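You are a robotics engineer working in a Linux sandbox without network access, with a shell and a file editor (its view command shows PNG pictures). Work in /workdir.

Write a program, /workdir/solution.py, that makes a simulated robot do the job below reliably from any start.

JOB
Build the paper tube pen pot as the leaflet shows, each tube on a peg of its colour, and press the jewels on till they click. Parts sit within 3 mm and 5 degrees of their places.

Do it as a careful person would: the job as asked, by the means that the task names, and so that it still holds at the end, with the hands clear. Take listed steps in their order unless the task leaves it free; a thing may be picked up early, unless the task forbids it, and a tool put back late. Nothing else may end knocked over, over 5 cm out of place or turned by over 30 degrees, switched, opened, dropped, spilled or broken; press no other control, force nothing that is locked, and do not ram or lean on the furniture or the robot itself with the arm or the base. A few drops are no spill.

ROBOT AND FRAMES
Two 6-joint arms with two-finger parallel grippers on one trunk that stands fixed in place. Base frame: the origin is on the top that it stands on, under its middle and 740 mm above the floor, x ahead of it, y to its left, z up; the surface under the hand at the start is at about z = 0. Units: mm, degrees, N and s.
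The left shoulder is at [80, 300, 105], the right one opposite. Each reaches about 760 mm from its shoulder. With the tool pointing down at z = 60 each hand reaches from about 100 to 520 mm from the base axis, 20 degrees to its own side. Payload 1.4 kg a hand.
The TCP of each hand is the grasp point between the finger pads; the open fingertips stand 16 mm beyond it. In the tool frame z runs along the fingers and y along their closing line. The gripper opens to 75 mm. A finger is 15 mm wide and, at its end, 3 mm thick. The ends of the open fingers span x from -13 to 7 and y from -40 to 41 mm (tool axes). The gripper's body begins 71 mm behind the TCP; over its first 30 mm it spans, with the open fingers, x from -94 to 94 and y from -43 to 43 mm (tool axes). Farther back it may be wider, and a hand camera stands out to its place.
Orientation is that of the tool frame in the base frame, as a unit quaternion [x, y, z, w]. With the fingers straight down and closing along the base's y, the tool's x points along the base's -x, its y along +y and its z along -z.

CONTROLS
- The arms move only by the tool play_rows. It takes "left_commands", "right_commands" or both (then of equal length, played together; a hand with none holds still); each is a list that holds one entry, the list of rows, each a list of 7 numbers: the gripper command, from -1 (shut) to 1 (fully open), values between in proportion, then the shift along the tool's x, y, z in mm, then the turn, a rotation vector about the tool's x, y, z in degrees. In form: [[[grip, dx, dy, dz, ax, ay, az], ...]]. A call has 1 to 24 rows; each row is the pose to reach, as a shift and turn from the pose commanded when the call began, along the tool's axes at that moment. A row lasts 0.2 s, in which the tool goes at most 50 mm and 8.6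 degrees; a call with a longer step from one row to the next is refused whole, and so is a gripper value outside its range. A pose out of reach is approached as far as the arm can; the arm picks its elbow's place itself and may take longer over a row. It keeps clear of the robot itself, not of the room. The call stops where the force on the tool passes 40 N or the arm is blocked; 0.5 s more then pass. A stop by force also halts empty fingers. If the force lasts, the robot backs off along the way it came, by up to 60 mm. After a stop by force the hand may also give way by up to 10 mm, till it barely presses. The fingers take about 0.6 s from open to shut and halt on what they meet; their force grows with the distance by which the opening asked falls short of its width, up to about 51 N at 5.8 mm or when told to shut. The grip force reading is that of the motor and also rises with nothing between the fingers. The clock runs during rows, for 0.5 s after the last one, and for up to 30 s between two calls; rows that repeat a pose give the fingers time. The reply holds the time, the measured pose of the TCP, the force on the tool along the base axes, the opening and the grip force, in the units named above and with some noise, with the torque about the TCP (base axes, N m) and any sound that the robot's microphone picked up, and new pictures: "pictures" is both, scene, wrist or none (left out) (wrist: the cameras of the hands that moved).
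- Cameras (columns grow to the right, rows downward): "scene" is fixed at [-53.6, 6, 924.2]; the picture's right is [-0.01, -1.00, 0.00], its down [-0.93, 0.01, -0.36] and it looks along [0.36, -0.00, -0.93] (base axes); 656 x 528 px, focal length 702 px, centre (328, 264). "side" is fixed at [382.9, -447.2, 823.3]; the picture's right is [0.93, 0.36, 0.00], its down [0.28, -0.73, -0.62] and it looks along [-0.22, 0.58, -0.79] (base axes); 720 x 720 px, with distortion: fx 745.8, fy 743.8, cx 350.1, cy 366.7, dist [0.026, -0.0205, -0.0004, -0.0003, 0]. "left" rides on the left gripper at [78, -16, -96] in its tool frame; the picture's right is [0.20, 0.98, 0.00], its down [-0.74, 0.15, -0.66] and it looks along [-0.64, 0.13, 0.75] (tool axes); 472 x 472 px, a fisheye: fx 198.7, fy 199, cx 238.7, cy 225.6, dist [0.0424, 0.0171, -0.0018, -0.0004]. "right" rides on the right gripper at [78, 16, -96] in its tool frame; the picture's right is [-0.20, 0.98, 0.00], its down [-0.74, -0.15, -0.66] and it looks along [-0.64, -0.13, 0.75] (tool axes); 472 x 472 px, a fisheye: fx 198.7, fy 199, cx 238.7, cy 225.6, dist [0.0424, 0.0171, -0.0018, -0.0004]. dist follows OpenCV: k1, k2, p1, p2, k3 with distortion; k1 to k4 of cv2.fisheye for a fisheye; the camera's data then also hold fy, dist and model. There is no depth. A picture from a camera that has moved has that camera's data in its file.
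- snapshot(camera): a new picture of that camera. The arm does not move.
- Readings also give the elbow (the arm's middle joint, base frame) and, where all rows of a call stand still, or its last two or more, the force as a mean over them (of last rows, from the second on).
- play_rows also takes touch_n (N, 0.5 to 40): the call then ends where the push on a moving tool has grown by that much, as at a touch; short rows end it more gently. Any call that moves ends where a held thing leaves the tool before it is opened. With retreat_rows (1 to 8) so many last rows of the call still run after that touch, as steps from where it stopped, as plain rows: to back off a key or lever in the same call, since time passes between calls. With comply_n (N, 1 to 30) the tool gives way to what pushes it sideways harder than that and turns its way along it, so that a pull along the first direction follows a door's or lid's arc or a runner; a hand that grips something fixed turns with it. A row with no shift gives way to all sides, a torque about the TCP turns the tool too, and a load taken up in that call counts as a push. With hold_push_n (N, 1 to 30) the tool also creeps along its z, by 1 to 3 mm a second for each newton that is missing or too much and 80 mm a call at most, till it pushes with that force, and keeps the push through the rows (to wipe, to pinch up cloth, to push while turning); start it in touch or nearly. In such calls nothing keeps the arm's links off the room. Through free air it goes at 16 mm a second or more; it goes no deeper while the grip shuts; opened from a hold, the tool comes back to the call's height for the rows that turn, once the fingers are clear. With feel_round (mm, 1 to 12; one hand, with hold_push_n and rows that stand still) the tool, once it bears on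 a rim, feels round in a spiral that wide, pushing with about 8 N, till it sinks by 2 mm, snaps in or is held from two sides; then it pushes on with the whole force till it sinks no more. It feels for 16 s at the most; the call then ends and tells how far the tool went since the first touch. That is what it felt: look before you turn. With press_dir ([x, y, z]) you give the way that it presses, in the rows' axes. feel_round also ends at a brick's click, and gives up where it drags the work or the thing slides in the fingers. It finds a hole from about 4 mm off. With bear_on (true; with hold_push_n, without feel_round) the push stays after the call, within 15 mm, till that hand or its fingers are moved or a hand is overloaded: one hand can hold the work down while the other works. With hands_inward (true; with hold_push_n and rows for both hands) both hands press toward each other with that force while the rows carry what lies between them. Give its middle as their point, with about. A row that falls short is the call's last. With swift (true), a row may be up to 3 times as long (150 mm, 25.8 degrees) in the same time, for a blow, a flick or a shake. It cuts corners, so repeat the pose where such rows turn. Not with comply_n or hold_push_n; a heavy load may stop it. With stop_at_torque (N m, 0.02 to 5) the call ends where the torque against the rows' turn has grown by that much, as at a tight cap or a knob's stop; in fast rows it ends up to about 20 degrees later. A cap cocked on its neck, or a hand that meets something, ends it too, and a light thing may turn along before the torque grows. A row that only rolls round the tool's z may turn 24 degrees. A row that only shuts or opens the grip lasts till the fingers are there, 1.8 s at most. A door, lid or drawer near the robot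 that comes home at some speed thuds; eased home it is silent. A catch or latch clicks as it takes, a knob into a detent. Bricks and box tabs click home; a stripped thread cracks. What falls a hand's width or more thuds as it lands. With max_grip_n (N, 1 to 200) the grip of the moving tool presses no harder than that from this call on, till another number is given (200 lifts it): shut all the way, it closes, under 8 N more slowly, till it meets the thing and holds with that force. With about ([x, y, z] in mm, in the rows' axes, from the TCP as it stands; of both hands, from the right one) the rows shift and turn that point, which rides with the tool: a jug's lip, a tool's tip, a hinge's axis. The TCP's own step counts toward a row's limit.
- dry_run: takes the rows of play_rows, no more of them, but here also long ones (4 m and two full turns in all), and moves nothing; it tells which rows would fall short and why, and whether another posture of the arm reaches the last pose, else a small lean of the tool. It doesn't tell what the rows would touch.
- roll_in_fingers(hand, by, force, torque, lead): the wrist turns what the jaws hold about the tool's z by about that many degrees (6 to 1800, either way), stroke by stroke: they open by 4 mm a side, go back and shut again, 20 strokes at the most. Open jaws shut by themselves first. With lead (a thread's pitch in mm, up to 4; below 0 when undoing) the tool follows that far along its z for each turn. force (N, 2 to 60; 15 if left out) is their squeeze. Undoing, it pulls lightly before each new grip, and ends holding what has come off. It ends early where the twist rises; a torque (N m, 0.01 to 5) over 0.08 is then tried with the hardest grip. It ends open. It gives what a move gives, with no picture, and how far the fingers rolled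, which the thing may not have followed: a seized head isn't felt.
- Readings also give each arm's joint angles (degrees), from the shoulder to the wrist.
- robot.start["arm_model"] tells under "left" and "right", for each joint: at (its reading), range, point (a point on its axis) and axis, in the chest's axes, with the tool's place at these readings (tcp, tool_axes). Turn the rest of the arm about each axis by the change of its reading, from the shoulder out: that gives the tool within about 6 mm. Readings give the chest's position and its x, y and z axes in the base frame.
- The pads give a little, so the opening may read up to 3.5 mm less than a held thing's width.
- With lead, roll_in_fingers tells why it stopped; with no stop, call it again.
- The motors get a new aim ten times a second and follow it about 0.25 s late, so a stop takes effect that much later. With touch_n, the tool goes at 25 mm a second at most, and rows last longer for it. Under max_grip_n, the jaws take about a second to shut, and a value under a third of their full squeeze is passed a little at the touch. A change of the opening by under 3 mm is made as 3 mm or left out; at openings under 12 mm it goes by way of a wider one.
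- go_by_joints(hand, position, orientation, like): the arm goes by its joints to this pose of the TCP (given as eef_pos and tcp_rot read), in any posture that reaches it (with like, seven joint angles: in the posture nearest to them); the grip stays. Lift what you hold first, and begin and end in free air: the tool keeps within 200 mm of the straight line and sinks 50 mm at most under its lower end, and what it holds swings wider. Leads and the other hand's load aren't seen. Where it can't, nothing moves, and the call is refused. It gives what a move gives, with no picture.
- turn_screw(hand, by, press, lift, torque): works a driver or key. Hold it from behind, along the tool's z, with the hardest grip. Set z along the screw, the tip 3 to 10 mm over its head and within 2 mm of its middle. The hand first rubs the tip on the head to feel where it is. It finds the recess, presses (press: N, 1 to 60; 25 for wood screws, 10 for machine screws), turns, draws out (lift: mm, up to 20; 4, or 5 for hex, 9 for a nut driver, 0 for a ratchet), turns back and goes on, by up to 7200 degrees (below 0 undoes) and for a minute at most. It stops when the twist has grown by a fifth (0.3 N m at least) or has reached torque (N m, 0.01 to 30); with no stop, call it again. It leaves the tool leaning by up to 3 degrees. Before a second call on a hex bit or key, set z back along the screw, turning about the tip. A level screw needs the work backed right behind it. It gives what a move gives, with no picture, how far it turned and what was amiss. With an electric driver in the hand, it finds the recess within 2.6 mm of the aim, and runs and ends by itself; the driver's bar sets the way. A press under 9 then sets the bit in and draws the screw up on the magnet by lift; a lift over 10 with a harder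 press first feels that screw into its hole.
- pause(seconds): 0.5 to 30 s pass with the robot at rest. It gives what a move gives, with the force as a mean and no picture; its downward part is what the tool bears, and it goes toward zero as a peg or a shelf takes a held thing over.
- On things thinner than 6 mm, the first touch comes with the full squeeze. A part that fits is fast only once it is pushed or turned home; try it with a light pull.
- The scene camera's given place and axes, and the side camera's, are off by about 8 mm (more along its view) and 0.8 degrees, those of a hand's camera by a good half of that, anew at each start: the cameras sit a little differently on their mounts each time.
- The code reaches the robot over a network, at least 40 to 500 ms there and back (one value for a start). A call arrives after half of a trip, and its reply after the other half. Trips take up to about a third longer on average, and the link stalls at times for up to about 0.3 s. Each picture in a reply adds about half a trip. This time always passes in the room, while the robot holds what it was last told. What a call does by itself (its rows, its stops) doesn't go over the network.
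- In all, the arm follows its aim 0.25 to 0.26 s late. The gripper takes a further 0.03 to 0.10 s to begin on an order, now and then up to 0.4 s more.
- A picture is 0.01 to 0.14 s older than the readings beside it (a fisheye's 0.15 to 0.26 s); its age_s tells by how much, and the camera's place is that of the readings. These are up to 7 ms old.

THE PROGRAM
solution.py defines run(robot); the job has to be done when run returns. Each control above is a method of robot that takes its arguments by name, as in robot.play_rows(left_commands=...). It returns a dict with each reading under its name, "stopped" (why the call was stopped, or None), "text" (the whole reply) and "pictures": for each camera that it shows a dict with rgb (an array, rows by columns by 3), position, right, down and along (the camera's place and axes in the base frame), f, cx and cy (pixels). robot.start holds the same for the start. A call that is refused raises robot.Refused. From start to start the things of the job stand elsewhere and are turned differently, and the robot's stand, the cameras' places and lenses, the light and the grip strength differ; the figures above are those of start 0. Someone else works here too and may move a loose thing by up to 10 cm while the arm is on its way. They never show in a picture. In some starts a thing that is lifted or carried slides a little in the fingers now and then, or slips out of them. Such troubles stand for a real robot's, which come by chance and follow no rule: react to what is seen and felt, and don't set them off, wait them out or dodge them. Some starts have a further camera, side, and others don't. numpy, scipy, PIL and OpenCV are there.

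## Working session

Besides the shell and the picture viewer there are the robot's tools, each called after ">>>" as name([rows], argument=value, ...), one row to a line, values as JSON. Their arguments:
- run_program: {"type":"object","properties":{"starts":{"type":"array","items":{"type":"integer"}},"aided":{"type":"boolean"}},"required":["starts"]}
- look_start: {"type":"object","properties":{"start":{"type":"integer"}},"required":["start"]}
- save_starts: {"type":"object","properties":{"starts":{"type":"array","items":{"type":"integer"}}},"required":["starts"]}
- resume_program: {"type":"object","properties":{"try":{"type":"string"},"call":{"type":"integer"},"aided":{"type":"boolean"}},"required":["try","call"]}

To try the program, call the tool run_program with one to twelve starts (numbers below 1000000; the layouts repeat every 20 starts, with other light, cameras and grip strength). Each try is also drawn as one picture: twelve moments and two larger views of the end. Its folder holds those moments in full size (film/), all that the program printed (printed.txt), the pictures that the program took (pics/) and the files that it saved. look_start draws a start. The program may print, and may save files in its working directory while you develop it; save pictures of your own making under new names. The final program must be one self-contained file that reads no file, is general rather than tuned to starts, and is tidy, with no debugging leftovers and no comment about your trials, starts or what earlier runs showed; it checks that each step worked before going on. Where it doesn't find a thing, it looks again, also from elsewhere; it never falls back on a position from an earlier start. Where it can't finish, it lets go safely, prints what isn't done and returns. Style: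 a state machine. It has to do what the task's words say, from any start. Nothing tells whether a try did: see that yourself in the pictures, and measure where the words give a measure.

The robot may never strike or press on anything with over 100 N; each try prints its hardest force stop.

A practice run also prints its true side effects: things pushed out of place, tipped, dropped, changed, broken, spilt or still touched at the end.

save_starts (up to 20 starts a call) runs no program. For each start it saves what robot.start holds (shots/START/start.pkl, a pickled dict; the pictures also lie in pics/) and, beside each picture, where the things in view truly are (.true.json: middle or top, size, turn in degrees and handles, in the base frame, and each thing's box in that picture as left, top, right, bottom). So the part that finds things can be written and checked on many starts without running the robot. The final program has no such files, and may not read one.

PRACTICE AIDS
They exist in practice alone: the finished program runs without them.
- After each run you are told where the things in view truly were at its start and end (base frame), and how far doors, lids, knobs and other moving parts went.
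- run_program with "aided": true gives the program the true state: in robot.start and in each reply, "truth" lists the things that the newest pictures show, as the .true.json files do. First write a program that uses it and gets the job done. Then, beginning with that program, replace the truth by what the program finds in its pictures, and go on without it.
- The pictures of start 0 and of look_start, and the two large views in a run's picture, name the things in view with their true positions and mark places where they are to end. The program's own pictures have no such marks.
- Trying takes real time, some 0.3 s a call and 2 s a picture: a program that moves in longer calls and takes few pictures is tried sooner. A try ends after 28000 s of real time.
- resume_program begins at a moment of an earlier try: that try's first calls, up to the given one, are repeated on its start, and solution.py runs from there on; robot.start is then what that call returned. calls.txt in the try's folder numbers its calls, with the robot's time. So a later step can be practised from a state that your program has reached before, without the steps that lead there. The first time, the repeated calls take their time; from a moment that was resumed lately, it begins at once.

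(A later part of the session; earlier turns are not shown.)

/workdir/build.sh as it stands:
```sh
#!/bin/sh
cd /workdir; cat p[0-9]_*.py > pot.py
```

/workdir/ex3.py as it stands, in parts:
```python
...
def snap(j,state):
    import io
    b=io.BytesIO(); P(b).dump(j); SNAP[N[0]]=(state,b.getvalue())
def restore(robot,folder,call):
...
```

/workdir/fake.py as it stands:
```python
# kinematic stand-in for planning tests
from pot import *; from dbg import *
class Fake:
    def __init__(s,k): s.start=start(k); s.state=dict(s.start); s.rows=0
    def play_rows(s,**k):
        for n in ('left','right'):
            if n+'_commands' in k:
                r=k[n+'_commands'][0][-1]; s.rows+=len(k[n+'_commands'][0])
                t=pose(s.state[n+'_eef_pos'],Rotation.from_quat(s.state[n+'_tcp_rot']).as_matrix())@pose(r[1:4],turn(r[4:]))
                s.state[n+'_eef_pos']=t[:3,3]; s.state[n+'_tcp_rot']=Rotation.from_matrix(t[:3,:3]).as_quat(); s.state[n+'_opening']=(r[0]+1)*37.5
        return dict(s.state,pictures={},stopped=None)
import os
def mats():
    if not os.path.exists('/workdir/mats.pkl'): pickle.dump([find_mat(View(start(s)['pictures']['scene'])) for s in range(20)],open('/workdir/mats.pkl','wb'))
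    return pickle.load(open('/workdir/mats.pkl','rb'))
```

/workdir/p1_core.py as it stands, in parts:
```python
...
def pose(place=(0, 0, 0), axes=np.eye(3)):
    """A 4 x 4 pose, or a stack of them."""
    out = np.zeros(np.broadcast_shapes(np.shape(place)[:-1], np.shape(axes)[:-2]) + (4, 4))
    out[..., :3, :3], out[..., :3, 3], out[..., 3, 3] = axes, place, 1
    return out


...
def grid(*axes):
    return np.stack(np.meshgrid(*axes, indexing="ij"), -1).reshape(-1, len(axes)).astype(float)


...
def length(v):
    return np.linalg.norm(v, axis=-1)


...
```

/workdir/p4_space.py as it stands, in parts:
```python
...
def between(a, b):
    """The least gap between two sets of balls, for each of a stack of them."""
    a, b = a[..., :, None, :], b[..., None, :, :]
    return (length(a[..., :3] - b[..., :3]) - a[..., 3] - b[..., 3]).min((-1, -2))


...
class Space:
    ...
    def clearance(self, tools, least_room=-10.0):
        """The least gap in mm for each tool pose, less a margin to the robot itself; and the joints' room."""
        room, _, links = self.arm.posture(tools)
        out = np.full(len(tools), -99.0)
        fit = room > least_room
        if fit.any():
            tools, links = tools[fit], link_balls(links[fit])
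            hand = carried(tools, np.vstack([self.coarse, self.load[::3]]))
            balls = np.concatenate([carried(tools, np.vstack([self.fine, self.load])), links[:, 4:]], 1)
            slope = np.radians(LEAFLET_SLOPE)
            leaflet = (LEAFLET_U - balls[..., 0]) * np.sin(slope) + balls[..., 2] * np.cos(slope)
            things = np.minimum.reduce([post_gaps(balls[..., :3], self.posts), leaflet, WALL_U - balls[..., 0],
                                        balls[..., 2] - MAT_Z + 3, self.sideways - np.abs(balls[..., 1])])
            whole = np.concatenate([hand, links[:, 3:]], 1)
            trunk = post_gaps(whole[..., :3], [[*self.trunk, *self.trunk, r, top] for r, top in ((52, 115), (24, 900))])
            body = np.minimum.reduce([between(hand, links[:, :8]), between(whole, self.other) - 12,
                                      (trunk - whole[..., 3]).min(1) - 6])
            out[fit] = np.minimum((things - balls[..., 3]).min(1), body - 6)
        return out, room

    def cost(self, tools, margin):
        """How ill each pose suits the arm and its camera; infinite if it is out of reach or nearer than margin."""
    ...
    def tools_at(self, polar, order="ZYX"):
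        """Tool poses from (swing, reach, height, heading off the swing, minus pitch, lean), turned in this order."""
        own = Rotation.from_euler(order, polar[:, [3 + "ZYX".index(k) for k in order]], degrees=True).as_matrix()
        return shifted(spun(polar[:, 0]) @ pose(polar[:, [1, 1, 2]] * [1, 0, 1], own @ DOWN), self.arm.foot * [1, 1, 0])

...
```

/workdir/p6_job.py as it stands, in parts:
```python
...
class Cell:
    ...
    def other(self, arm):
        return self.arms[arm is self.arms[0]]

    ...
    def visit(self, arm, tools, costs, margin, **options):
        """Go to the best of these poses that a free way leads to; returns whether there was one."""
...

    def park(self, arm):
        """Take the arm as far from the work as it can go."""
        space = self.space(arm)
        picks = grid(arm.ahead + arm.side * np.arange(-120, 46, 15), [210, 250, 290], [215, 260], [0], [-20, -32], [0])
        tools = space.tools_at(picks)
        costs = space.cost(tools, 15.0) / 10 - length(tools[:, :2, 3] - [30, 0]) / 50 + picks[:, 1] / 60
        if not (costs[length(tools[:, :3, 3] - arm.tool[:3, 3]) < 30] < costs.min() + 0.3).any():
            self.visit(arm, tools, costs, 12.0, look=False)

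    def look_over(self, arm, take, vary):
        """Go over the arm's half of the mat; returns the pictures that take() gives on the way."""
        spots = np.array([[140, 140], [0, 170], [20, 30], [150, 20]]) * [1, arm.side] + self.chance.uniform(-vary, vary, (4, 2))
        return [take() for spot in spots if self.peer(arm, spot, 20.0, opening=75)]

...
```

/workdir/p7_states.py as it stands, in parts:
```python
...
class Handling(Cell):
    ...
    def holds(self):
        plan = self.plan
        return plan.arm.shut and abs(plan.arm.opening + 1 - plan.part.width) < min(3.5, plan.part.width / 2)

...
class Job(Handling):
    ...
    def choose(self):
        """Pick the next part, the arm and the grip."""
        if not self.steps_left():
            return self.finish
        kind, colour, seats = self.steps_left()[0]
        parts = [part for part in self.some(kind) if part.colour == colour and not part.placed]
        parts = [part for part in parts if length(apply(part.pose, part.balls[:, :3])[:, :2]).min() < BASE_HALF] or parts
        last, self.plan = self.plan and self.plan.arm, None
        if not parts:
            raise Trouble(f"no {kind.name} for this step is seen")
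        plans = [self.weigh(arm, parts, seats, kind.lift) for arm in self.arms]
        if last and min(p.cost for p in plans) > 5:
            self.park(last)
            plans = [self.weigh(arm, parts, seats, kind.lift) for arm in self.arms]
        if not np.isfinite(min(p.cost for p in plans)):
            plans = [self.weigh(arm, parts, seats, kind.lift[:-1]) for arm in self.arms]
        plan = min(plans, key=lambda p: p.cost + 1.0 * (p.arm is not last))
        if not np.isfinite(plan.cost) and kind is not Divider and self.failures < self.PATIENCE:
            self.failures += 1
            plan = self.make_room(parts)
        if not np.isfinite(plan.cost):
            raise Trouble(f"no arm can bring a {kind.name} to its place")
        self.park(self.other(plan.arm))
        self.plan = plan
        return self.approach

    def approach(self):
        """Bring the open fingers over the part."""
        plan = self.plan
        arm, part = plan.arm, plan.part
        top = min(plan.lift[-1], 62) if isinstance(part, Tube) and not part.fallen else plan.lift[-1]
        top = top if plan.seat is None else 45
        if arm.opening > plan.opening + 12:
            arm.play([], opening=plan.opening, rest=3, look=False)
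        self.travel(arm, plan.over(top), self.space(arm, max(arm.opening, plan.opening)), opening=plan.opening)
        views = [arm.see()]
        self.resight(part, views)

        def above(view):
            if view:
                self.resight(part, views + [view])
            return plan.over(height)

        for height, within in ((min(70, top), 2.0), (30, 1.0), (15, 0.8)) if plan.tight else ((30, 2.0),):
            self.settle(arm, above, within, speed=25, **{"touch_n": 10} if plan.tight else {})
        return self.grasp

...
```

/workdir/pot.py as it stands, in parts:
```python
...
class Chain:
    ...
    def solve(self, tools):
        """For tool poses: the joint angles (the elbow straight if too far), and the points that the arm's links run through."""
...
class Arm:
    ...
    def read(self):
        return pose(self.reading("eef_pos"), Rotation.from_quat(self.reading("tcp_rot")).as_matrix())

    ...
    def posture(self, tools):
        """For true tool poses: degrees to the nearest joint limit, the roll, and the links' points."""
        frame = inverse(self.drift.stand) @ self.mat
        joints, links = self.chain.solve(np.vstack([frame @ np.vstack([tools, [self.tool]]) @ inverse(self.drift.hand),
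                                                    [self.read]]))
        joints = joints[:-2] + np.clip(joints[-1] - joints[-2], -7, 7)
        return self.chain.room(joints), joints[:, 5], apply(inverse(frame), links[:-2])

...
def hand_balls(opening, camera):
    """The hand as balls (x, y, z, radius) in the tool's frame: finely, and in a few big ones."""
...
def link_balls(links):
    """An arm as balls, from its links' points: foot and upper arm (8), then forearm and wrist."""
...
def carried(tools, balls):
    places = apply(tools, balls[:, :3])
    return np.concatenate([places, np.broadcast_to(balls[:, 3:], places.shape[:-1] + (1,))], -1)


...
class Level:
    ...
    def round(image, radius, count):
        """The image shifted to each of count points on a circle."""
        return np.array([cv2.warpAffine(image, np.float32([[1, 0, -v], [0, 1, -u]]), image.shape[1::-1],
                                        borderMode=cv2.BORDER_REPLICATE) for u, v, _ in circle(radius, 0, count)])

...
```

```bash
cd /workdir && grep -n "" runs/036_start167/out.txt | sed -n 20,90p | cut -c1-220; grep -l "meet the other" runs/*/out.txt
```

```text
20:114s #42 CHOOSE right gold tube at [ -39.8 -115.3] cost 2.6 rel -7 pitch 30
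21:125s #47     watch v44 d=[-0.  0.  0. -0.  0.  0.] gain=0.00 op=18.1 off=[ -0.9   0.  101.7] tilt=0.3 F=[-0.1, -0.8, -0.5]
22:128s #48     watch v45 d=[ 0. -0.  0. -0.  0. -0.] gain=0.00 op=18.1 off=[-3.5 -8.  99.9] tilt=0.1 F=[-0.5, -0.6, -1.0]
23:128s #48   carry seat 8 turn 45.0
24:130s #49     watch v46 d=[-0.  0. -0.  0. -0.  0.] gain=0.00 op=18.1 off=[ -1.7  -6.8 100. ] tilt=0.3 F=[0.1, -0.2, -1.0]
25:133s #50     watch v47 d=[ 0.8 -0.2 -0.1  0.1  0.5 -0.1] gain=0.00 op=18.1 off=[-1.6 -8.6 50.6] tilt=0.6 F=[0.1, 0.9, -0.3]
26:134s #51     watch v48 d=[-0.1  0.  -0.3 -0.1  0.1  0. ] gain=0.00 op=18.1 off=[-0.3 -1.2 41.4] tilt=0.4 F=[-0.1, 0.3, -0.1]
27:135s #52     watch v49 d=[-0.1  0.1 -0.  -0.  -0.   0. ] gain=0.00 op=18.1 off=[-0.3 -0.3 40.8] tilt=0.2 F=[-0.3, -0.2, 0.2]
28:138s #53     watch v50 d=[ 0.2  0.1 -0.1 -0.2  0.1  0.1] gain=0.00 op=18.1 off=[ 0.1  0.6 19.9] tilt=0.1 F=[1.3, 0.4, 0.4]
29:141s #55   placed v51 [ 0.2  0.5  1.1 -0.1  0.1  0. ] 0.91 True
30:151s #57 CHOOSE left gold tube at [-39.8 221.5] cost 0.7 rel 37 pitch 22
31:166s #64     watch v57 d=[ 0.  0.  0. -0.  0. -0.] gain=0.00 op=18.4 off=[ -0.5  -0.2 102.5] tilt=0.2 F=[-0.4, -0.1, -1.1]
32:170s #65     watch v58 d=[ 0.1 -0.7  0.1  0.5  0.1 -0.1] gain=0.01 op=18.4 off=[ -2.4   5.9 102.3] tilt=0.7 F=[-0.5, 0.3, -1.3]
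33:170s #65   carry seat 3 turn 285.0
34:171s #66     watch v59 d=[-0.   0.1 -0.1 -0.1  0.   0. ] gain=0.00 op=18.4 off=[ -2.9   6.8 100.5] tilt=0.2 F=[0.3, -0.2, -0.6]
35:174s #67     watch v60 d=[-0.1  0.6 -0.1 -0.4 -0.1  0.1] gain=0.02 op=18.4 off=[-2.3  7.9 48.3] tilt=0.5 F=[0.0, -0.3, 0.4]
36:175s #68     watch v61 d=[-0.  0.  0.  0.  0.  0.] gain=0.00 op=18.4 off=[ 0.9  0.1 41.8] tilt=0.4 F=[0.3, 0.4, -0.4]
37:177s #69     watch v62 d=[ 0.  0.  0. -0. -0. -0.] gain=0.00 op=18.4 off=[ 0.4 -0.4 20.2] tilt=0.3 F=[0.1, 0.3, -0.1]
38:181s #71   placed v63 [-0.2 -0.2  2.4 -0.2  0.2 -0. ] 0.93 True
39:181s #71 CHOOSE left black tube at [ 15.7 115.3] cost 0.1 rel -2 pitch 22
40:192s #76     watch v68 d=[ 0.  0. -0. -0.  0. -0.] gain=0.00 op=18.8 off=[ -0.1  -0.  102.7] tilt=0.1 F=[-0.9, 0.5, -0.3]
41:194s #77     watch v69 d=[ 0.2 -0.5  0.1  0.3  0.1 -0.1] gain=0.00 op=18.8 off=[ 5.3  6.1 99.7] tilt=0.3 F=[-0.3, 0.6, -1.1]
42:194s #77   carry seat 1 turn 330.0
43:195s #78     watch v70 d=[ 0.2  0.1 -0.2 -0.1  0.2  0. ] gain=0.00 op=18.8 off=[  4.5   4.3 101. ] tilt=0.3 F=[0.9, 0.1, 1.1]
44:198s #79     watch v71 d=[-0.6 -0.1  0.5  0.1 -0.5 -0. ] gain=0.00 op=18.8 off=[ 4.9  3.9 49.2] tilt=0.3 F=[0.0, 0.0, 0.4]
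45:200s #80     watch v72 d=[ 0.2  0.4 -0.4 -0.2  0.2  0.1] gain=0.00 op=18.8 off=[ 0.2  1.9 40.8] tilt=0.2 F=[-0.3, 1.1, -0.6]
46:201s #81     watch v73 d=[-0.  0.  0. -0.  0. -0.] gain=0.00 op=18.8 off=[-0.4  0.2 41.2] tilt=0.3 F=[-0.5, 0.7, -1.3]
47:203s #82     watch v74 d=[ 0.  0.  0. -0. -0. -0.] gain=0.00 op=18.8 off=[ 0.2 -0.6 20.2] tilt=0.2 F=[-0.8, 0.5, -0.1]
48:206s #84   placed v75 [-0.  -0.   0.3  0.1 -0.1 -0. ] 0.95 True
49:206s #84 CHOOSE left black tube at [  15.3 -168.3] cost 0.3 rel -35 pitch 22
50:209s #85    TEXT ['left hand out of reach, approached as far as the arm can: row 8 (row 8: the arm would meet the other arm; short by 10.0 mm and 2.0 degrees)'] [0.8, -1.3, 0.8]
51:217s #89    TEXT ['left hand out of reach, approached as far as the arm can: row 4 (row 4: the arm would meet the other arm; short by 13.0 mm and 0.0 degrees)'] [0.0, 2.3, -1.0]
52:217s #89     watch v80 d=[ 0. -0.  0.  0.  0.  0.] gain=0.00 op=18.6 off=[ 0.1 -0.4 42.1] tilt=0.2 F=[0.0, 2.3, -1.0]
53:218s #90    TEXT ['left hand out of reach, approached as far as the arm can: row 1 (row 1: the arm would meet the other arm; short by 24.0 mm and 0.0 degrees)'] [0.2, 1.2, 0.2]
54:218s #90 TROUBLE in carry Trouble('the left arm was stopped on its way: the arm fell short') v80
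55:219s #91    TEXT ['left hand out of reach, approached as far as the arm can: row 1 (row 1: the arm would meet the other arm; short by 20.0 mm and 0.0 degrees)'] [0.7, 0.5, -0.1]
56:219s #91     watch v81 d=[-0.  0.  0. -0.  0. -0.] gain=0.00 op=18.6 off=[  45.5 -141.1   28.2] tilt=0.2 F=[0.7, 0.5, -0.1]
57:219s #91 STATE recover -> carry
58:220s #92    TEXT ['left hand out of reach, approached as far as the arm can: row 1 (row 1: the arm would meet the other arm; short by 23.0 mm and 0.0 degrees)'] [0.6, 0.8, -0.2]
59:220s #92 TROUBLE in carry Trouble('the left arm was stopped on its way: the arm fell short') v81
60:221s #93    TEXT ['left hand out of reach, approached as far as the arm can: row 1 (row 1: the arm would meet the other arm; short by 20.0 mm and 0.0 degrees)'] [-0.8, 0.4, -1.1]
61:221s #93     watch v82 d=[ 0.6 -0.  -0.2  0.   0.4 -0. ] gain=0.00 op=18.6 off=[  45.4 -140.7   28.2] tilt=0.3 F=[-0.8, 0.4, -1.1]
62:221s #93 STATE recover -> carry
63:222s #94    TEXT ['left hand out of reach, approached as far as the arm can: row 1 (row 1: the arm would meet the other arm; short by 23.0 mm and 0.0 degrees)'] [-0.4, -0.5, -0.5]
64:222s #94 TROUBLE in carry Trouble('the left arm was stopped on its way: the arm fell short') v82
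65:223s #95    TEXT ['left hand out of reach, approached as far as the arm can: row 1 (row 1: the arm would meet the other arm; short by 20.0 mm and 0.0 degrees)'] [-0.6, 0.6, -0.2]
66:223s #95     watch v83 d=[-0.6  0.   0.2 -0.  -0.4  0. ] gain=0.01 op=18.6 off=[  45.6 -141.3   28.2] tilt=0.2 F=[-0.6, 0.6, -0.2]
67:223s #95 STATE recover -> put_down
68:224s #96    TEXT ['left hand out of reach, approached as far as the arm can: row 1 (row 1: the arm would meet the other arm; short by 29.0 mm and 0.0 degrees)'] [-0.8, 0.9, -0.3]
69:224s #96 TROUBLE in put_down Trouble('the left arm was stopped on its way: the arm fell short') v83
70:225s #97    TEXT ['left hand out of reach, approached as far as the arm can: row 1 (row 1: the arm would meet the other arm; short by 20.0 mm and 0.0 degrees)'] [-0.9, -0.5, -0.3]
71:225s #97     watch v84 d=[ 0.7 -0.  -0.2  0.   0.5 -0. ] gain=0.00 op=18.6 off=[ 0.2 -0.2 42.3] tilt=0.4 F=[-0.9, -0.5, -0.3]
72:225s #97 STATE recover -> put_down
73:226s #98    TEXT ['left hand out of reach, approached as far as the arm can: row 1 (row 1: the arm would meet the other arm; short by 30.0 mm and 0.0 degrees)'] [0.2, 1.0, -0.2]
74:226s #98 TROUBLE in put_down Trouble('the left arm was stopped on its way: the arm fell short') v84
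75:227s #99    TEXT ['left hand out of reach, approached as far as the arm can: row 1 (row 1: the arm would meet the other arm; short by 20.0 mm and 0.0 degrees)'] [-0.5, 0.8, -1.0]
76:227s #99     watch v85 d=[-0.7  0.   0.2 -0.  -0.5  0. ] gain=0.00 op=18.6 off=[ 0.4 -1.  42.2] tilt=0.2 F=[-0.5, 0.8, -1.0]
77:227s #99 STATE recover -> put_down
78:228s #100    TEXT ['left hand out of reach, approached as far as the arm can: row 1 (row 1: the arm would meet the other arm; short by 29.0 mm and 0.0 degrees)'] [-0.1, 0.4, 0.2]
79:228s #100 TROUBLE in put_down Trouble('the left arm was stopped on its way: the arm fell short') v85
80:229s #101    TEXT ['left hand out of reach, approached as far as the arm can: row 1 (row 1: the arm would meet the other arm; short by 20.0 mm and 0.0 degrees)'] [0.4, 1.3, 0.9]
81:229s #101     watch v86 d=[ 0.7  0.  -0.3 -0.   0.5  0. ] gain=0.00 op=18.6 off=[ 0.3 -0.2 42.2] tilt=0.4 F=[0.4, 1.3, 0.9]
82:229s #101 STATE recover -> put_down
83:230s #102    TEXT ['left hand out of reach, approached as far as the arm can: row 1 (row 1: the arm would meet the other arm; short by 30.0 mm and 0.0 degrees)'] [-0.1, 1.1, 0.0]
84:230s #102 TROUBLE in put_down Trouble('the left arm was stopped on its way: the arm fell short') v86
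85:230s #103    TEXT ['left hand out of reach, approached as far as the arm can: row 1 (row 1: the arm would meet the other arm; short by 19.0 mm and 0.0 degrees)'] [-0.9, 0.3, -0.4]
86:230s #103     watch v87 d=[-0.1 -0.1  0.1  0.1 -0.1 -0. ] gain=0.00 op=18.6 off=[ 0.1 -0.4 42.2] tilt=0.3 F=[-0.9, 0.3, -0.4]
87:230s #103 STATE recover -> put_down
88:232s #104    TEXT ['left hand out of reach, approached as far as the arm can: row 1 (row 1: the arm would meet the other arm; short by 29.0 mm and 0.0 degrees)'] [-1.1, 0.6, -0.9]
89:232s #104 TROUBLE in put_down Trouble('the left arm was stopped on its way: the arm fell short') v87
90:232s #105    TEXT ['left hand out of reach, approached as far as the arm can: row 1 (row 1: the arm would meet the other arm; short by 20.0 mm and 0.0 degrees)'] [0.7, 1.1, 0.1]
runs/015_start47/out.txt
runs/019_start67/out.txt
runs/036_start167/out.txt
```

```bash
cd /workdir && grep -h "meet the other" runs/015_start47/out.txt runs/019_start67/out.txt | cut -c1-250; cat > t55.py <<'EOF'
from ex3 import *
import glob,sys
def load(f):
    S=pickle.load(open(f'runs/{f}/snap.pkl','rb'))
    j,_=restore(None,f,sorted(S)[0]); return j
def rd(r,n): return pose(r[n+'_eef_pos'],Rotation.from_quat(r[n+'_tcp_rot']).as_matrix())
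def balls(a,r):
    t=rd(r,a.name); jt,l=a.chain.solve(t[None])
    return np.vstack([link_balls(l[0]),carried(t,hand_balls(r[a.name+'_opening'],a.given_mount[:3,3])[1])])
for f in sorted(glob.glob('runs/0[123]*')):
    f=f[5:]
    if f[:3] not in ('019','025','028','030','036'): continue
    try: j=load(f); M=pickle.load(open(f'runs/{f}/moves.pkl','rb'))
    except Exception as e: print(f,'x',e); continue
    out=[]
    for m in M:
        r=m[4]; A,B=[balls(a,r) for a in j.arms]
        d=length(A[:,None,:3]-B[None,:,:3])-A[:,None,3]-B[None,:,3]
        i,k=np.unravel_index(d.argmin(),d.shape)
        g='meet the other' in r['text']
        out.append((round(d.min()),m[0],int(i),int(k),g))
        if g and m[0]<92 or g and '167' not in f: print('   GUARD',f,out[-1],A[i],B[k])
    print(f,sorted(o for o in out if not o[4])[:3])
EOF
python t55.py 2>&1 | tail -70
```

```text
455s #176    TEXT ['left hand out of reach, approached as far as the arm can: row 6 (row 6: the arm would meet the other arm; short by 11.0 mm and 0.0 degrees)'] [0.1, 1.6, 0.1]
404s #183    TEXT ['left hand out of reach, approached as far as the arm can: row 7 (row 7: the arm would meet the other arm; short by 11.0 mm and 0.0 degrees)'] [-0.9, 1.1, -1.4]
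019_start61 [(81, 108, 15, 20, False), (82, 112, 15, 20, False), (88, 109, 15, 20, False)]
019_start62 [(54, 111, 15, 25, False), (55, 110, 15, 25, False), (64, 113, 15, 25, False)]
019_start64 [(30, 57, 25, 17, False), (30, 60, 25, 17, False), (31, 59, 25, 17, False)]
019_start66 [(77, 54, 18, 17, False), (77, 59, 18, 17, False), (80, 55, 18, 17, False)]
   GUARD 019_start67 (5, 183, 16, 7, True) [  31.5 -173.1  315.3   22. ] [  -1.3 -237.9  346.4   52. ]
019_start67 [(8, 124, 17, 7, False), (9, 176, 17, 6, False), (17, 95, 15, 7, False)]
019_start68 [(79, 138, 15, 20, False), (80, 134, 15, 20, False), (80, 136, 14, 20, False)]
019_start70 [(36, 115, 15, 20, False), (36, 119, 15, 20, False), (44, 161, 15, 17, False)]
019_start71 [(60, 51, 18, 17, False), (64, 53, 18, 17, False), (65, 55, 18, 17, False)]
025_start117 [(34, 160, 15, 20, False), (41, 161, 15, 20, False), (50, 166, 15, 20, False)]
025_start69 [(64, 55, 18, 17, False), (72, 56, 18, 17, False), (72, 59, 18, 17, False)]
025_start74 [(58, 111, 15, 25, False), (62, 106, 15, 25, False), (66, 150, 15, 20, False)]
025_start75 [(73, 90, 15, 20, False), (80, 95, 15, 20, False), (81, 92, 15, 20, False)]
025_start76 [(42, 146, 15, 20, False), (44, 152, 15, 20, False), (49, 150, 14, 20, False)]
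025_start77 [(33, 154, 15, 20, False), (34, 153, 15, 20, False), (41, 99, 17, 20, False)]
025_start78 [(85, 334, 10, 14, False), (89, 294, 9, 14, False), (89, 331, 9, 14, False)]
025_start79 [(40, 116, 15, 20, False), (42, 163, 15, 17, False), (45, 161, 14, 20, False)]
025_start88 [(69, 260, 20, 25, False), (72, 245, 20, 25, False), (93, 142, 15, 20, False)]
025_start93 [(87, 222, 20, 25, False), (89, 238, 20, 25, False), (104, 106, 15, 20, False)]
028_start140 [(45, 161, 15, 20, False), (46, 162, 15, 20, False), (55, 107, 15, 25, False)]
028_start141 [(81, 109, 15, 20, False), (83, 117, 15, 20, False), (89, 164, 15, 20, False)]
028_start142 [(53, 114, 15, 25, False), (54, 115, 15, 25, False), (58, 120, 14, 10, False)]
028_start143 [(78, 139, 15, 17, False), (80, 90, 15, 20, False), (83, 94, 15, 20, False)]
028_start144 [(34, 55, 3, 17, False), (34, 117, 15, 3, False), (36, 56, 3, 17, False)]
028_start145 [(37, 112, 15, 25, False), (39, 111, 15, 25, False), (44, 114, 15, 25, False)]
028_start146 [(60, 117, 15, 20, False), (64, 118, 15, 20, False), (69, 123, 15, 20, False)]
028_start147 [(17, 94, 15, 7, False), (29, 87, 15, 6, False), (44, 88, 15, 6, False)]
028_start148 [(84, 124, 15, 20, False), (86, 129, 15, 20, False), (92, 125, 15, 20, False)]
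028_start149 [(64, 52, 18, 17, False), (71, 57, 18, 17, False), (73, 53, 18, 17, False)]
028_start150 [(50, 112, 15, 20, False), (51, 116, 15, 20, False), (57, 146, 15, 17, False)]
028_start151 [(62, 115, 15, 20, False), (68, 124, 15, 20, False), (71, 116, 15, 20, False)]
030_start148 [(86, 126, 15, 20, False), (89, 130, 15, 20, False), (95, 127, 15, 20, False)]
030_start152 [(67, 56, 18, 17, False), (67, 57, 18, 17, False), (72, 58, 25, 17, False)]
030_start153 [(95, 98, 15, 20, False), (96, 102, 15, 20, False), (99, 141, 15, 17, False)]
030_start154 [(53, 113, 15, 25, False), (58, 118, 15, 25, False), (61, 114, 15, 25, False)]
030_start155 [(74, 97, 15, 20, False), (76, 103, 15, 20, False), (81, 99, 15, 20, False)]
030_start156 [(69, 144, 15, 20, False), (72, 148, 15, 20, False), (75, 100, 15, 25, False)]
030_start157 [(29, 142, 15, 20, False), (34, 143, 15, 20, False), (45, 144, 14, 20, False)]
030_start158 [(85, 102, 15, 20, False), (88, 98, 15, 20, False), (88, 161, 15, 17, False)]
030_start159 [(33, 160, 15, 17, False), (34, 101, 15, 20, False), (40, 106, 15, 20, False)]
030_start160 [(54, 108, 15, 25, False), (55, 109, 15, 25, False), (64, 110, 15, 25, False)]
030_start161 [(61, 114, 15, 20, False), (63, 119, 15, 20, False), (72, 115, 15, 20, False)]
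030_start162 [(55, 115, 15, 25, False), (57, 116, 15, 25, False), (60, 119, 14, 10, False)]
036_start163 [(73, 93, 15, 20, False), (79, 97, 15, 20, False), (83, 94, 15, 20, False)]
036_start164 [(34, 56, 3, 17, False), (36, 57, 3, 17, False), (37, 114, 15, 3, False)]
036_start165 [(33, 106, 15, 25, False), (34, 107, 15, 25, False), (35, 105, 15, 25, False)]
036_start166 [(61, 111, 15, 20, False), (67, 113, 15, 20, False), (68, 112, 15, 20, False)]
   GUARD 036_start167 (30, 85, 16, 6, True) [  54.3 -174.1  267.4   22. ] [  13.9 -253.2  307.6   46. ]
   GUARD 036_start167 (20, 89, 14, 7, True) [  81.1 -159.6  352.2   42. ] [   1.9 -241.1  348.1   52. ]
   GUARD 036_start167 (20, 90, 14, 7, True) [  80.9 -159.3  352.5   42. ] [   1.9 -241.1  348.1   52. ]
   GUARD 036_start167 (20, 91, 14, 7, True) [  80.9 -159.4  352.5   42. ] [   1.9 -241.1  348.1   52. ]
036_start167 [(19, 86, 14, 7, False), (21, 113, 14, 7, False), (25, 87, 14, 7, False)]
036_start168 [(68, 210, 20, 25, False), (84, 276, 20, 25, False), (89, 262, 20, 25, False)]
036_start169 [(58, 60, 18, 17, False), (64, 62, 18, 17, False), (65, 61, 18, 17, False)]
036_start170 [(39, 115, 15, 20, False), (41, 111, 15, 20, False), (51, 172, 15, 17, False)]
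036_start171 [(72, 118, 15, 20, False), (76, 123, 14, 10, False), (80, 119, 15, 20, False)]
036_start173 [(63, 199, 20, 25, False), (98, 96, 15, 20, False), (100, 91, 15, 20, False)]
036_start175 [(74, 135, 15, 17, False), (79, 128, 15, 20, False), (84, 91, 15, 20, False)]
036_start178 [(88, 138, 15, 17, False), (90, 99, 15, 20, False), (93, 95, 15, 20, False)]
```

```bash
cd /workdir && grep -E "left the fingers|left the tool|thud|slid in|isn't where" runs/0{18,19,20,25,28,30,36}_*/out.txt | cut -c1-200; cat drops.py; cat t47.py
```

```text
runs/018_start72/out.txt:550s #201 TROUBLE in approach Trouble("the jewel isn't where it was") v189
runs/018_start73/out.txt:616s #279    TEXT ['heard: thud', 'stopped in row 6 (left hand): the held thing left the tool; the commanded pose is now the measured one'] [1.1, 0.0, 0.9]
runs/018_start73/out.txt:616s #279 TROUBLE in carry Trouble('the left arm was stopped on its way: stopped in row 6 (left hand): the held thing left the tool; the commanded pose is now the measured one
runs/019_start66/out.txt:563s #238 TROUBLE in approach Trouble("the jewel isn't where it was") v222
runs/019_start66/out.txt:713s #310 TROUBLE in approach Trouble("the jewel isn't where it was") v285
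runs/019_start67/out.txt:508s #234    TEXT ['stopped in row 6 (right hand): the held thing left the tool; the commanded pose is now the measured one'] [-0.3, -0.3, -1.3]
runs/019_start67/out.txt:508s #234 TROUBLE in grasp Trouble('the jewel left the fingers') v216
runs/019_start68/out.txt:348s #152    TEXT ['heard: thud', 'stopped in row 8 (left hand): the held thing left the tool; the commanded pose is now the measured one'] [1.4, -0.1, -0.2]
runs/019_start68/out.txt:348s #152 TROUBLE in carry Trouble('the left arm was stopped on its way: stopped in row 8 (left hand): the held thing left the tool; the commanded pose is now the measured one
runs/019_start68/out.txt:744s #292 TROUBLE in approach Trouble("the rim isn't where it was") v258
runs/025_start117/out.txt:607s #250    TEXT ['stopped in row 10 (left hand): the held thing left the tool; the commanded pose is now the measured one'] [1.2, -0.8, 1.1]
runs/025_start117/out.txt:607s #250 TROUBLE in grasp Trouble('the jewel left the fingers') v234
runs/025_start78/out.txt:411s #176 TROUBLE in approach Trouble("the rim isn't where it was") v166
runs/025_start78/out.txt:641s #276 TROUBLE in carry Trouble('the jewel slid in the fingers') v252
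runs/028_start143/out.txt:289s #119    TEXT ['stopped in row 6 (left hand): the held thing left the tool; the commanded pose is now the measured one'] [-1.3, 0.0, 0.3]
runs/028_start143/out.txt:289s #119 TROUBLE in grasp Trouble('the tube left the fingers') v114
runs/028_start143/out.txt:398s #152    TEXT ['stopped in row 9 (left hand): the held thing left the tool; the commanded pose is now the measured one'] [0.7, -0.2, 0.9]
runs/028_start143/out.txt:398s #152 TROUBLE in carry Trouble('the left arm was stopped on its way: stopped in row 9 (left hand): the held thing left the tool; the commanded pose is now the measured on
runs/028_start144/out.txt:574s #212 TROUBLE in approach Trouble("the jewel isn't where it was") v199
runs/028_start145/out.txt:446s #187    TEXT ['stopped in row 5 (left hand): the held thing left the tool; the commanded pose is now the measured one'] [0.1, 0.1, 0.0]
runs/028_start145/out.txt:446s #187 TROUBLE in grasp Trouble('the rim left the fingers') v177
runs/028_start146/out.txt:439s #191 TROUBLE in approach Trouble("the rim isn't where it was") v180
runs/028_start147/out.txt:412s #198 TROUBLE in approach Trouble("the rim isn't where it was") v184
runs/028_start150/out.txt:460s #185    TEXT ['heard: thud', 'stopped in row 9 (left hand): the held thing left the tool; the commanded pose is now the measured one'] [0.7, 0.5, -0.3]
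runs/028_start150/out.txt:460s #185 TROUBLE in grasp Trouble('the rim left the fingers') v175
runs/028_start150/out.txt:771s #306 TROUBLE in approach Trouble("the jewel isn't where it was") v280
runs/028_start151/out.txt:128s #48 TROUBLE in slip_on Trouble('the tube seems to have slid in the fingers') v49
runs/030_start148/out.txt:666s #244 TROUBLE in approach Trouble("the jewel isn't where it was") v221
runs/030_start154/out.txt:600s #258    TEXT ['stopped in row 7 (left hand): the held thing left the tool; the commanded pose is now the measured one'] [0.8, 0.0, -0.3]
runs/030_start154/out.txt:600s #258 TROUBLE in grasp Trouble('the jewel left the fingers') v238
runs/036_start163/out.txt:631s #271 TROUBLE in approach Trouble("the jewel isn't where it was") v239
runs/036_start171/out.txt:596s #312    TEXT ['heard: thud', 'stopped in row 13 (left hand): the held thing left the tool; the commanded pose is now the measured one'] [1.1, -0.5, -1.2]
runs/036_start171/out.txt:596s #312 TROUBLE in carry Trouble('the left arm was stopped on its way: stopped in row 13 (left hand): the held thing left the tool; the commanded pose is now the measured o
runs/036_start178/out.txt:667s #283 TROUBLE in approach Trouble("the jewel isn't where it was") v253
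# dev only: let the held part go in mid-carry, to practise the recovery
from ex3 import *
import ex3
DROP={'at':None}
def dropper(robot):
    play=robot.play_rows
    def f(**k):
        n='left_commands' if 'left_commands' in k else 'right_commands'
        if DROP['at'] is not None and STATE[0]=='carry':
            rows=[list(r) for r in k[n][0]]; i=int(DROP['at']*len(rows)); DROP['at']=None
            for r in rows[i:]: r[0]=0.0
            k[n]=[rows]; say('DROP at row',i,'of',len(rows),np.array(rows[i]))
        return play(**k)
    robot.play_rows=f
# Monte-Carlo of the planner: noisy holds, offsets, slips and moved things; no perception
import sys,time,os,types,pot,traceback
from fake import *
np.set_printoptions(precision=0,suppress=True)
Fake.Refused=type('Refused',(Exception,),{})
seed=int(sys.argv[1]); FALL=float(os.environ.get('FALL',0))
Arm.see=lambda self,view=None: types.SimpleNamespace(tool=self.tool,eye=(self.tool@self.mount)[:3,3])
Arm.picture=lambda self: None
Arm.posed=lambda self,view,wide: Arm.see(self)
Arm.calibrate=lambda self,v: True
pot.rate=lambda *a: 1.; pot.refit=lambda *a: 1.
pot.Hold=lambda part,view,posts: types.SimpleNamespace(pose=nudged(inverse(view.tool)@part.pose,np.r_[rng.normal(size=3)*[.7,.7,.6],rng.normal(size=3)*.3]))
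def free_pose(j,part,make):
    for _ in range(3000):
        part.pose=make(); b=apply(part.pose,part.balls[:,:3])
        if (post_gaps(b,j.posts([part]))-part.balls[:,3]).min()>(-2 if part.name=='tube' else 3) and b[:,0].max()<212 and b[:,0].min()>-75 and abs(b[:,1]).max()<250: return
    raise SystemExit('no free pose')
class FJ(Job):
    def overview(s): return []
    def identify(s,v): s.parts=s.world
    def resight(s,*a): pass
    def holds(s): return s.plan.arm.shut and not s.lost
    def watch(s,view,clear=True): s.plan.part.pose=view.tool@s.plan.held
    def follow_rim(s,v): pass
    def follow_base(s,v): pass
    def follow_crown(s,v): return None,0
    def find_placed(s,v): s.plan.part.pose=s.target(); return 1.,True
    def press(s,arm): arm.clicked=True
    def recover(s):
        if not s.lost: s.log.append(f'!!{s.trouble}')
        r=super().recover(); s.lost=False; return r
    def approach(s):
        p=s.plan.part
        if p.name in('rim','jewel') and rng.random()<.12:
            h=p.pose; free_pose(s,p,lambda: shifted(h,turn([0,0,rng.uniform(0,360)])@[rng.uniform(30,100),0,0])); s.log.append(f'MOVE{p.spot[:2]}'); s.lost=True; raise Trouble('moved')
        return super().approach()
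    def carry(s):
        s.n+=1; p=s.plan.part
        if s.n in s.slips and p.name!='divider':
            h=s.plan.home; at=lambda: np.r_[h[:2,3]*rng.uniform(.4,1)+rng.normal(size=2)*25,MAT_Z]
            if p.name=='tube' and rng.random()<FALL: free_pose(s,p,lambda: pose(at()+TUBE_R*UP)@spun(rng.uniform(0,360))@pose(axes=turn([0,90,0]))@pose(-45*UP))
            else: free_pose(s,p,lambda: pose(at())@spun(rng.uniform(0,360)))
            s.log.append(f'SLIP{"-FALL" if p.fallen else ""}{apply(p.pose,[0,0,p.high/2])[:2]}'); s.lost=True; raise Trouble('slip')
        return super().carry()
    def release(s):
        p=s.plan; s.log.append(p.part.name[0]+(f'{p.cost:.0f}' if p.cost>6 else '')); return super().release()
    def put_down(s):
        p=s.plan; r=super().put_down(); s.log.append(f'ASIDE({p.arm.name[0]}{p.cost:.0f}{" lying" if p.part.fallen else ""} {p.part.spot[:2]})'); return r
    def report(s): s.log.append('DONE' if not s.steps_left() else f'LEFT {s.trouble}')
def fb(v):
    b=Base(pose([0,0,MAT_Z])); b.peg_colours=[dict(p='purple',b='black',g='gold')[c] for c in 'pbggbppbggbp']; return b
pot.find_base=fb
def make(s):
    global rng
    rng=np.random.default_rng([seed,s]); m,P=pickle.load(open(f'v/world{s}.pkl','rb'))
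    m=nudged(m,rng.normal(size=6)*[5,5,0,0,0,1])
    R=Fake(s); j=FJ(R); j.world=P; j.log=[]; j.lost=False; j.n=0; j.slips=set(rng.integers(1,19,2)); j.arms=[Arm(R,n,m) for n in('left','right')]
    j.parts=P; j.base=fb(0)
    if len(j.some(Jewel))<4:
        P.append(Jewel(None)); free_pose(j,P[-1],lambda: pose([rng.uniform(90,210),rng.uniform(-200,200),MAT_Z]))
    j.parts=[]; j.base=None
    for a in j.arms:
        d=a.drift; d.hand=nudged(np.eye(4),rng.normal(size=6)*[2,2,2,2,2,2]); d.stand=nudged(np.eye(4),rng.normal(size=6)*[4,4,3,.5,.5,.5])
        d.true_of=lambda r,d=d: d.stand@r@d.hand; d.read_of=lambda t,d=d: inverse(d.stand)@t@inverse(d.hand); a.tool=inverse(m)@d.true_of(a.read)
    return j
if __name__=='__main__':
    for s in map(int,sys.argv[2:]):
        j=make(s); t=time.time()
        try: j.work(j.survey)
        except Exception: j.log.append(traceback.format_exc()[-500:])
        print(seed,s,' '.join(j.log).replace('t t','tt').replace('t t','tt')[:600],'...'+j.log[-1][:60] if len(' '.join(j.log))>600 else '',flush=True)grep: runs/020_*/out.txt: No such file or directory
```

```bash
cd /workdir && cp p[0-9]_*.py bak2/ && python - <<'EOF'
import re
s=open('p4_space.py').read()
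s=s.replace("between(whole, self.other) - 12,","between(whole, self.other) - 30,")
open('p4_space.py','w').write(s)
s=open('p6_job.py').read()
old=s[s.index("    def park(self, arm):"):s.index("    def look_over")]
new='''    def park(self, arm):
        """Take the arm as far from the work and from the other arm as it can go; returns whether it had to move."""
        space = self.space(arm)
        picks = grid(arm.ahead + arm.side * np.arange(-120, 46, 15), [210, 250, 290], [215, 260], [0], [-20, -32], [0])
        tools = space.tools_at(picks)
        costs = (space.cost(tools, 15.0) / 10 - length(tools[:, :2, 3] - [30, 0]) / 50 + picks[:, 1] / 60
                 + np.maximum(45 - between(link_balls(arm.posture(tools)[2]), space.other), 0) / 5)
        there = (costs[length(tools[:, :3, 3] - arm.tool[:3, 3]) < 30] < costs.min() + 0.3).any()
        return not there and self.visit(arm, tools, costs, 12.0, look=False)

'''
s=s.replace(old,new)
open('p6_job.py','w').write(s)
s=open('p7_states.py').read()
s=s.replace('''        self.park(self.other(plan.arm))
        self.plan = plan
        return self.approach
''','''        self.plan = plan
        return self.choose if self.park(self.other(plan.arm)) and plan.arm is not last else self.approach
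''')
s=s.replace('''        arm, part = plan.arm, plan.part
        if plan.hold and self.holds():
            if isinstance(part, Jewel) and arm.clicked:''','''        arm, part = plan.arm, plan.part
        self.park(self.other(arm))
        if plan.hold and self.holds():
            if isinstance(part, Jewel) and arm.clicked:''')
open('p7_states.py','w').write(s)
EOF
./build.sh; (timeout 550 python t47.py 1 7 4 5 17 19 > v/mc1.txt 2>&1 &  timeout 550 python t47.py 2 7 7 4 17 > v/mc2.txt 2>&1; timeout 300 python t47.py 3 7 >> v/mc2.txt; wait); cat v/mc1.txt v/mc2.txt
```

```text
1 7 tttttt SLIP[ -6. 123.] ttt SLIP[-14. 106.] ttt MOVE[133. 182.] r d j j j j DONE 
1 4 tt SLIP[ 46. 100.] t SLIP[-64. 175.] ttttttttt r d j j j j DONE 
1 5 tttttttt SLIP[ -64. -164.] t SLIP[ -63. -112.] ttt r d j j MOVE[149. -21.] j6 ASIDE(l-7 [180.   0.]) j DONE 
1 17 ttttttt SLIP[23. 93.] ttttt r d j MOVE[  77. -165.] j j j DONE 
1 19 ttt SLIP[ -8. 187.] ttttt SLIP[-29.  98.] tttt r d j j j j DONE 
2 7 tt SLIP[-25. 155.] tttt SLIP[  -2. -117.] tttttt6 r d j j j j DONE 
2 7 tt SLIP[-25. 155.] tttt SLIP[  -2. -117.] tttttt6 r d j j j j DONE 
2 4 tt SLIP[-39. -83.] tttttt8 tttt r d j j j j DONE 
2 17 tttttttt SLIP[ 75. 196.] tttt r d MOVE[167. -64.] j SLIP[141. -44.] j j j DONE 
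3 7 ttttt SLIP[-63.  80.] ttttttt SLIP[118. 187.] MOVE[108. 143.] r d j MOVE[146. 124.] j j MOVE[ 156. -124.] j DONE 
```

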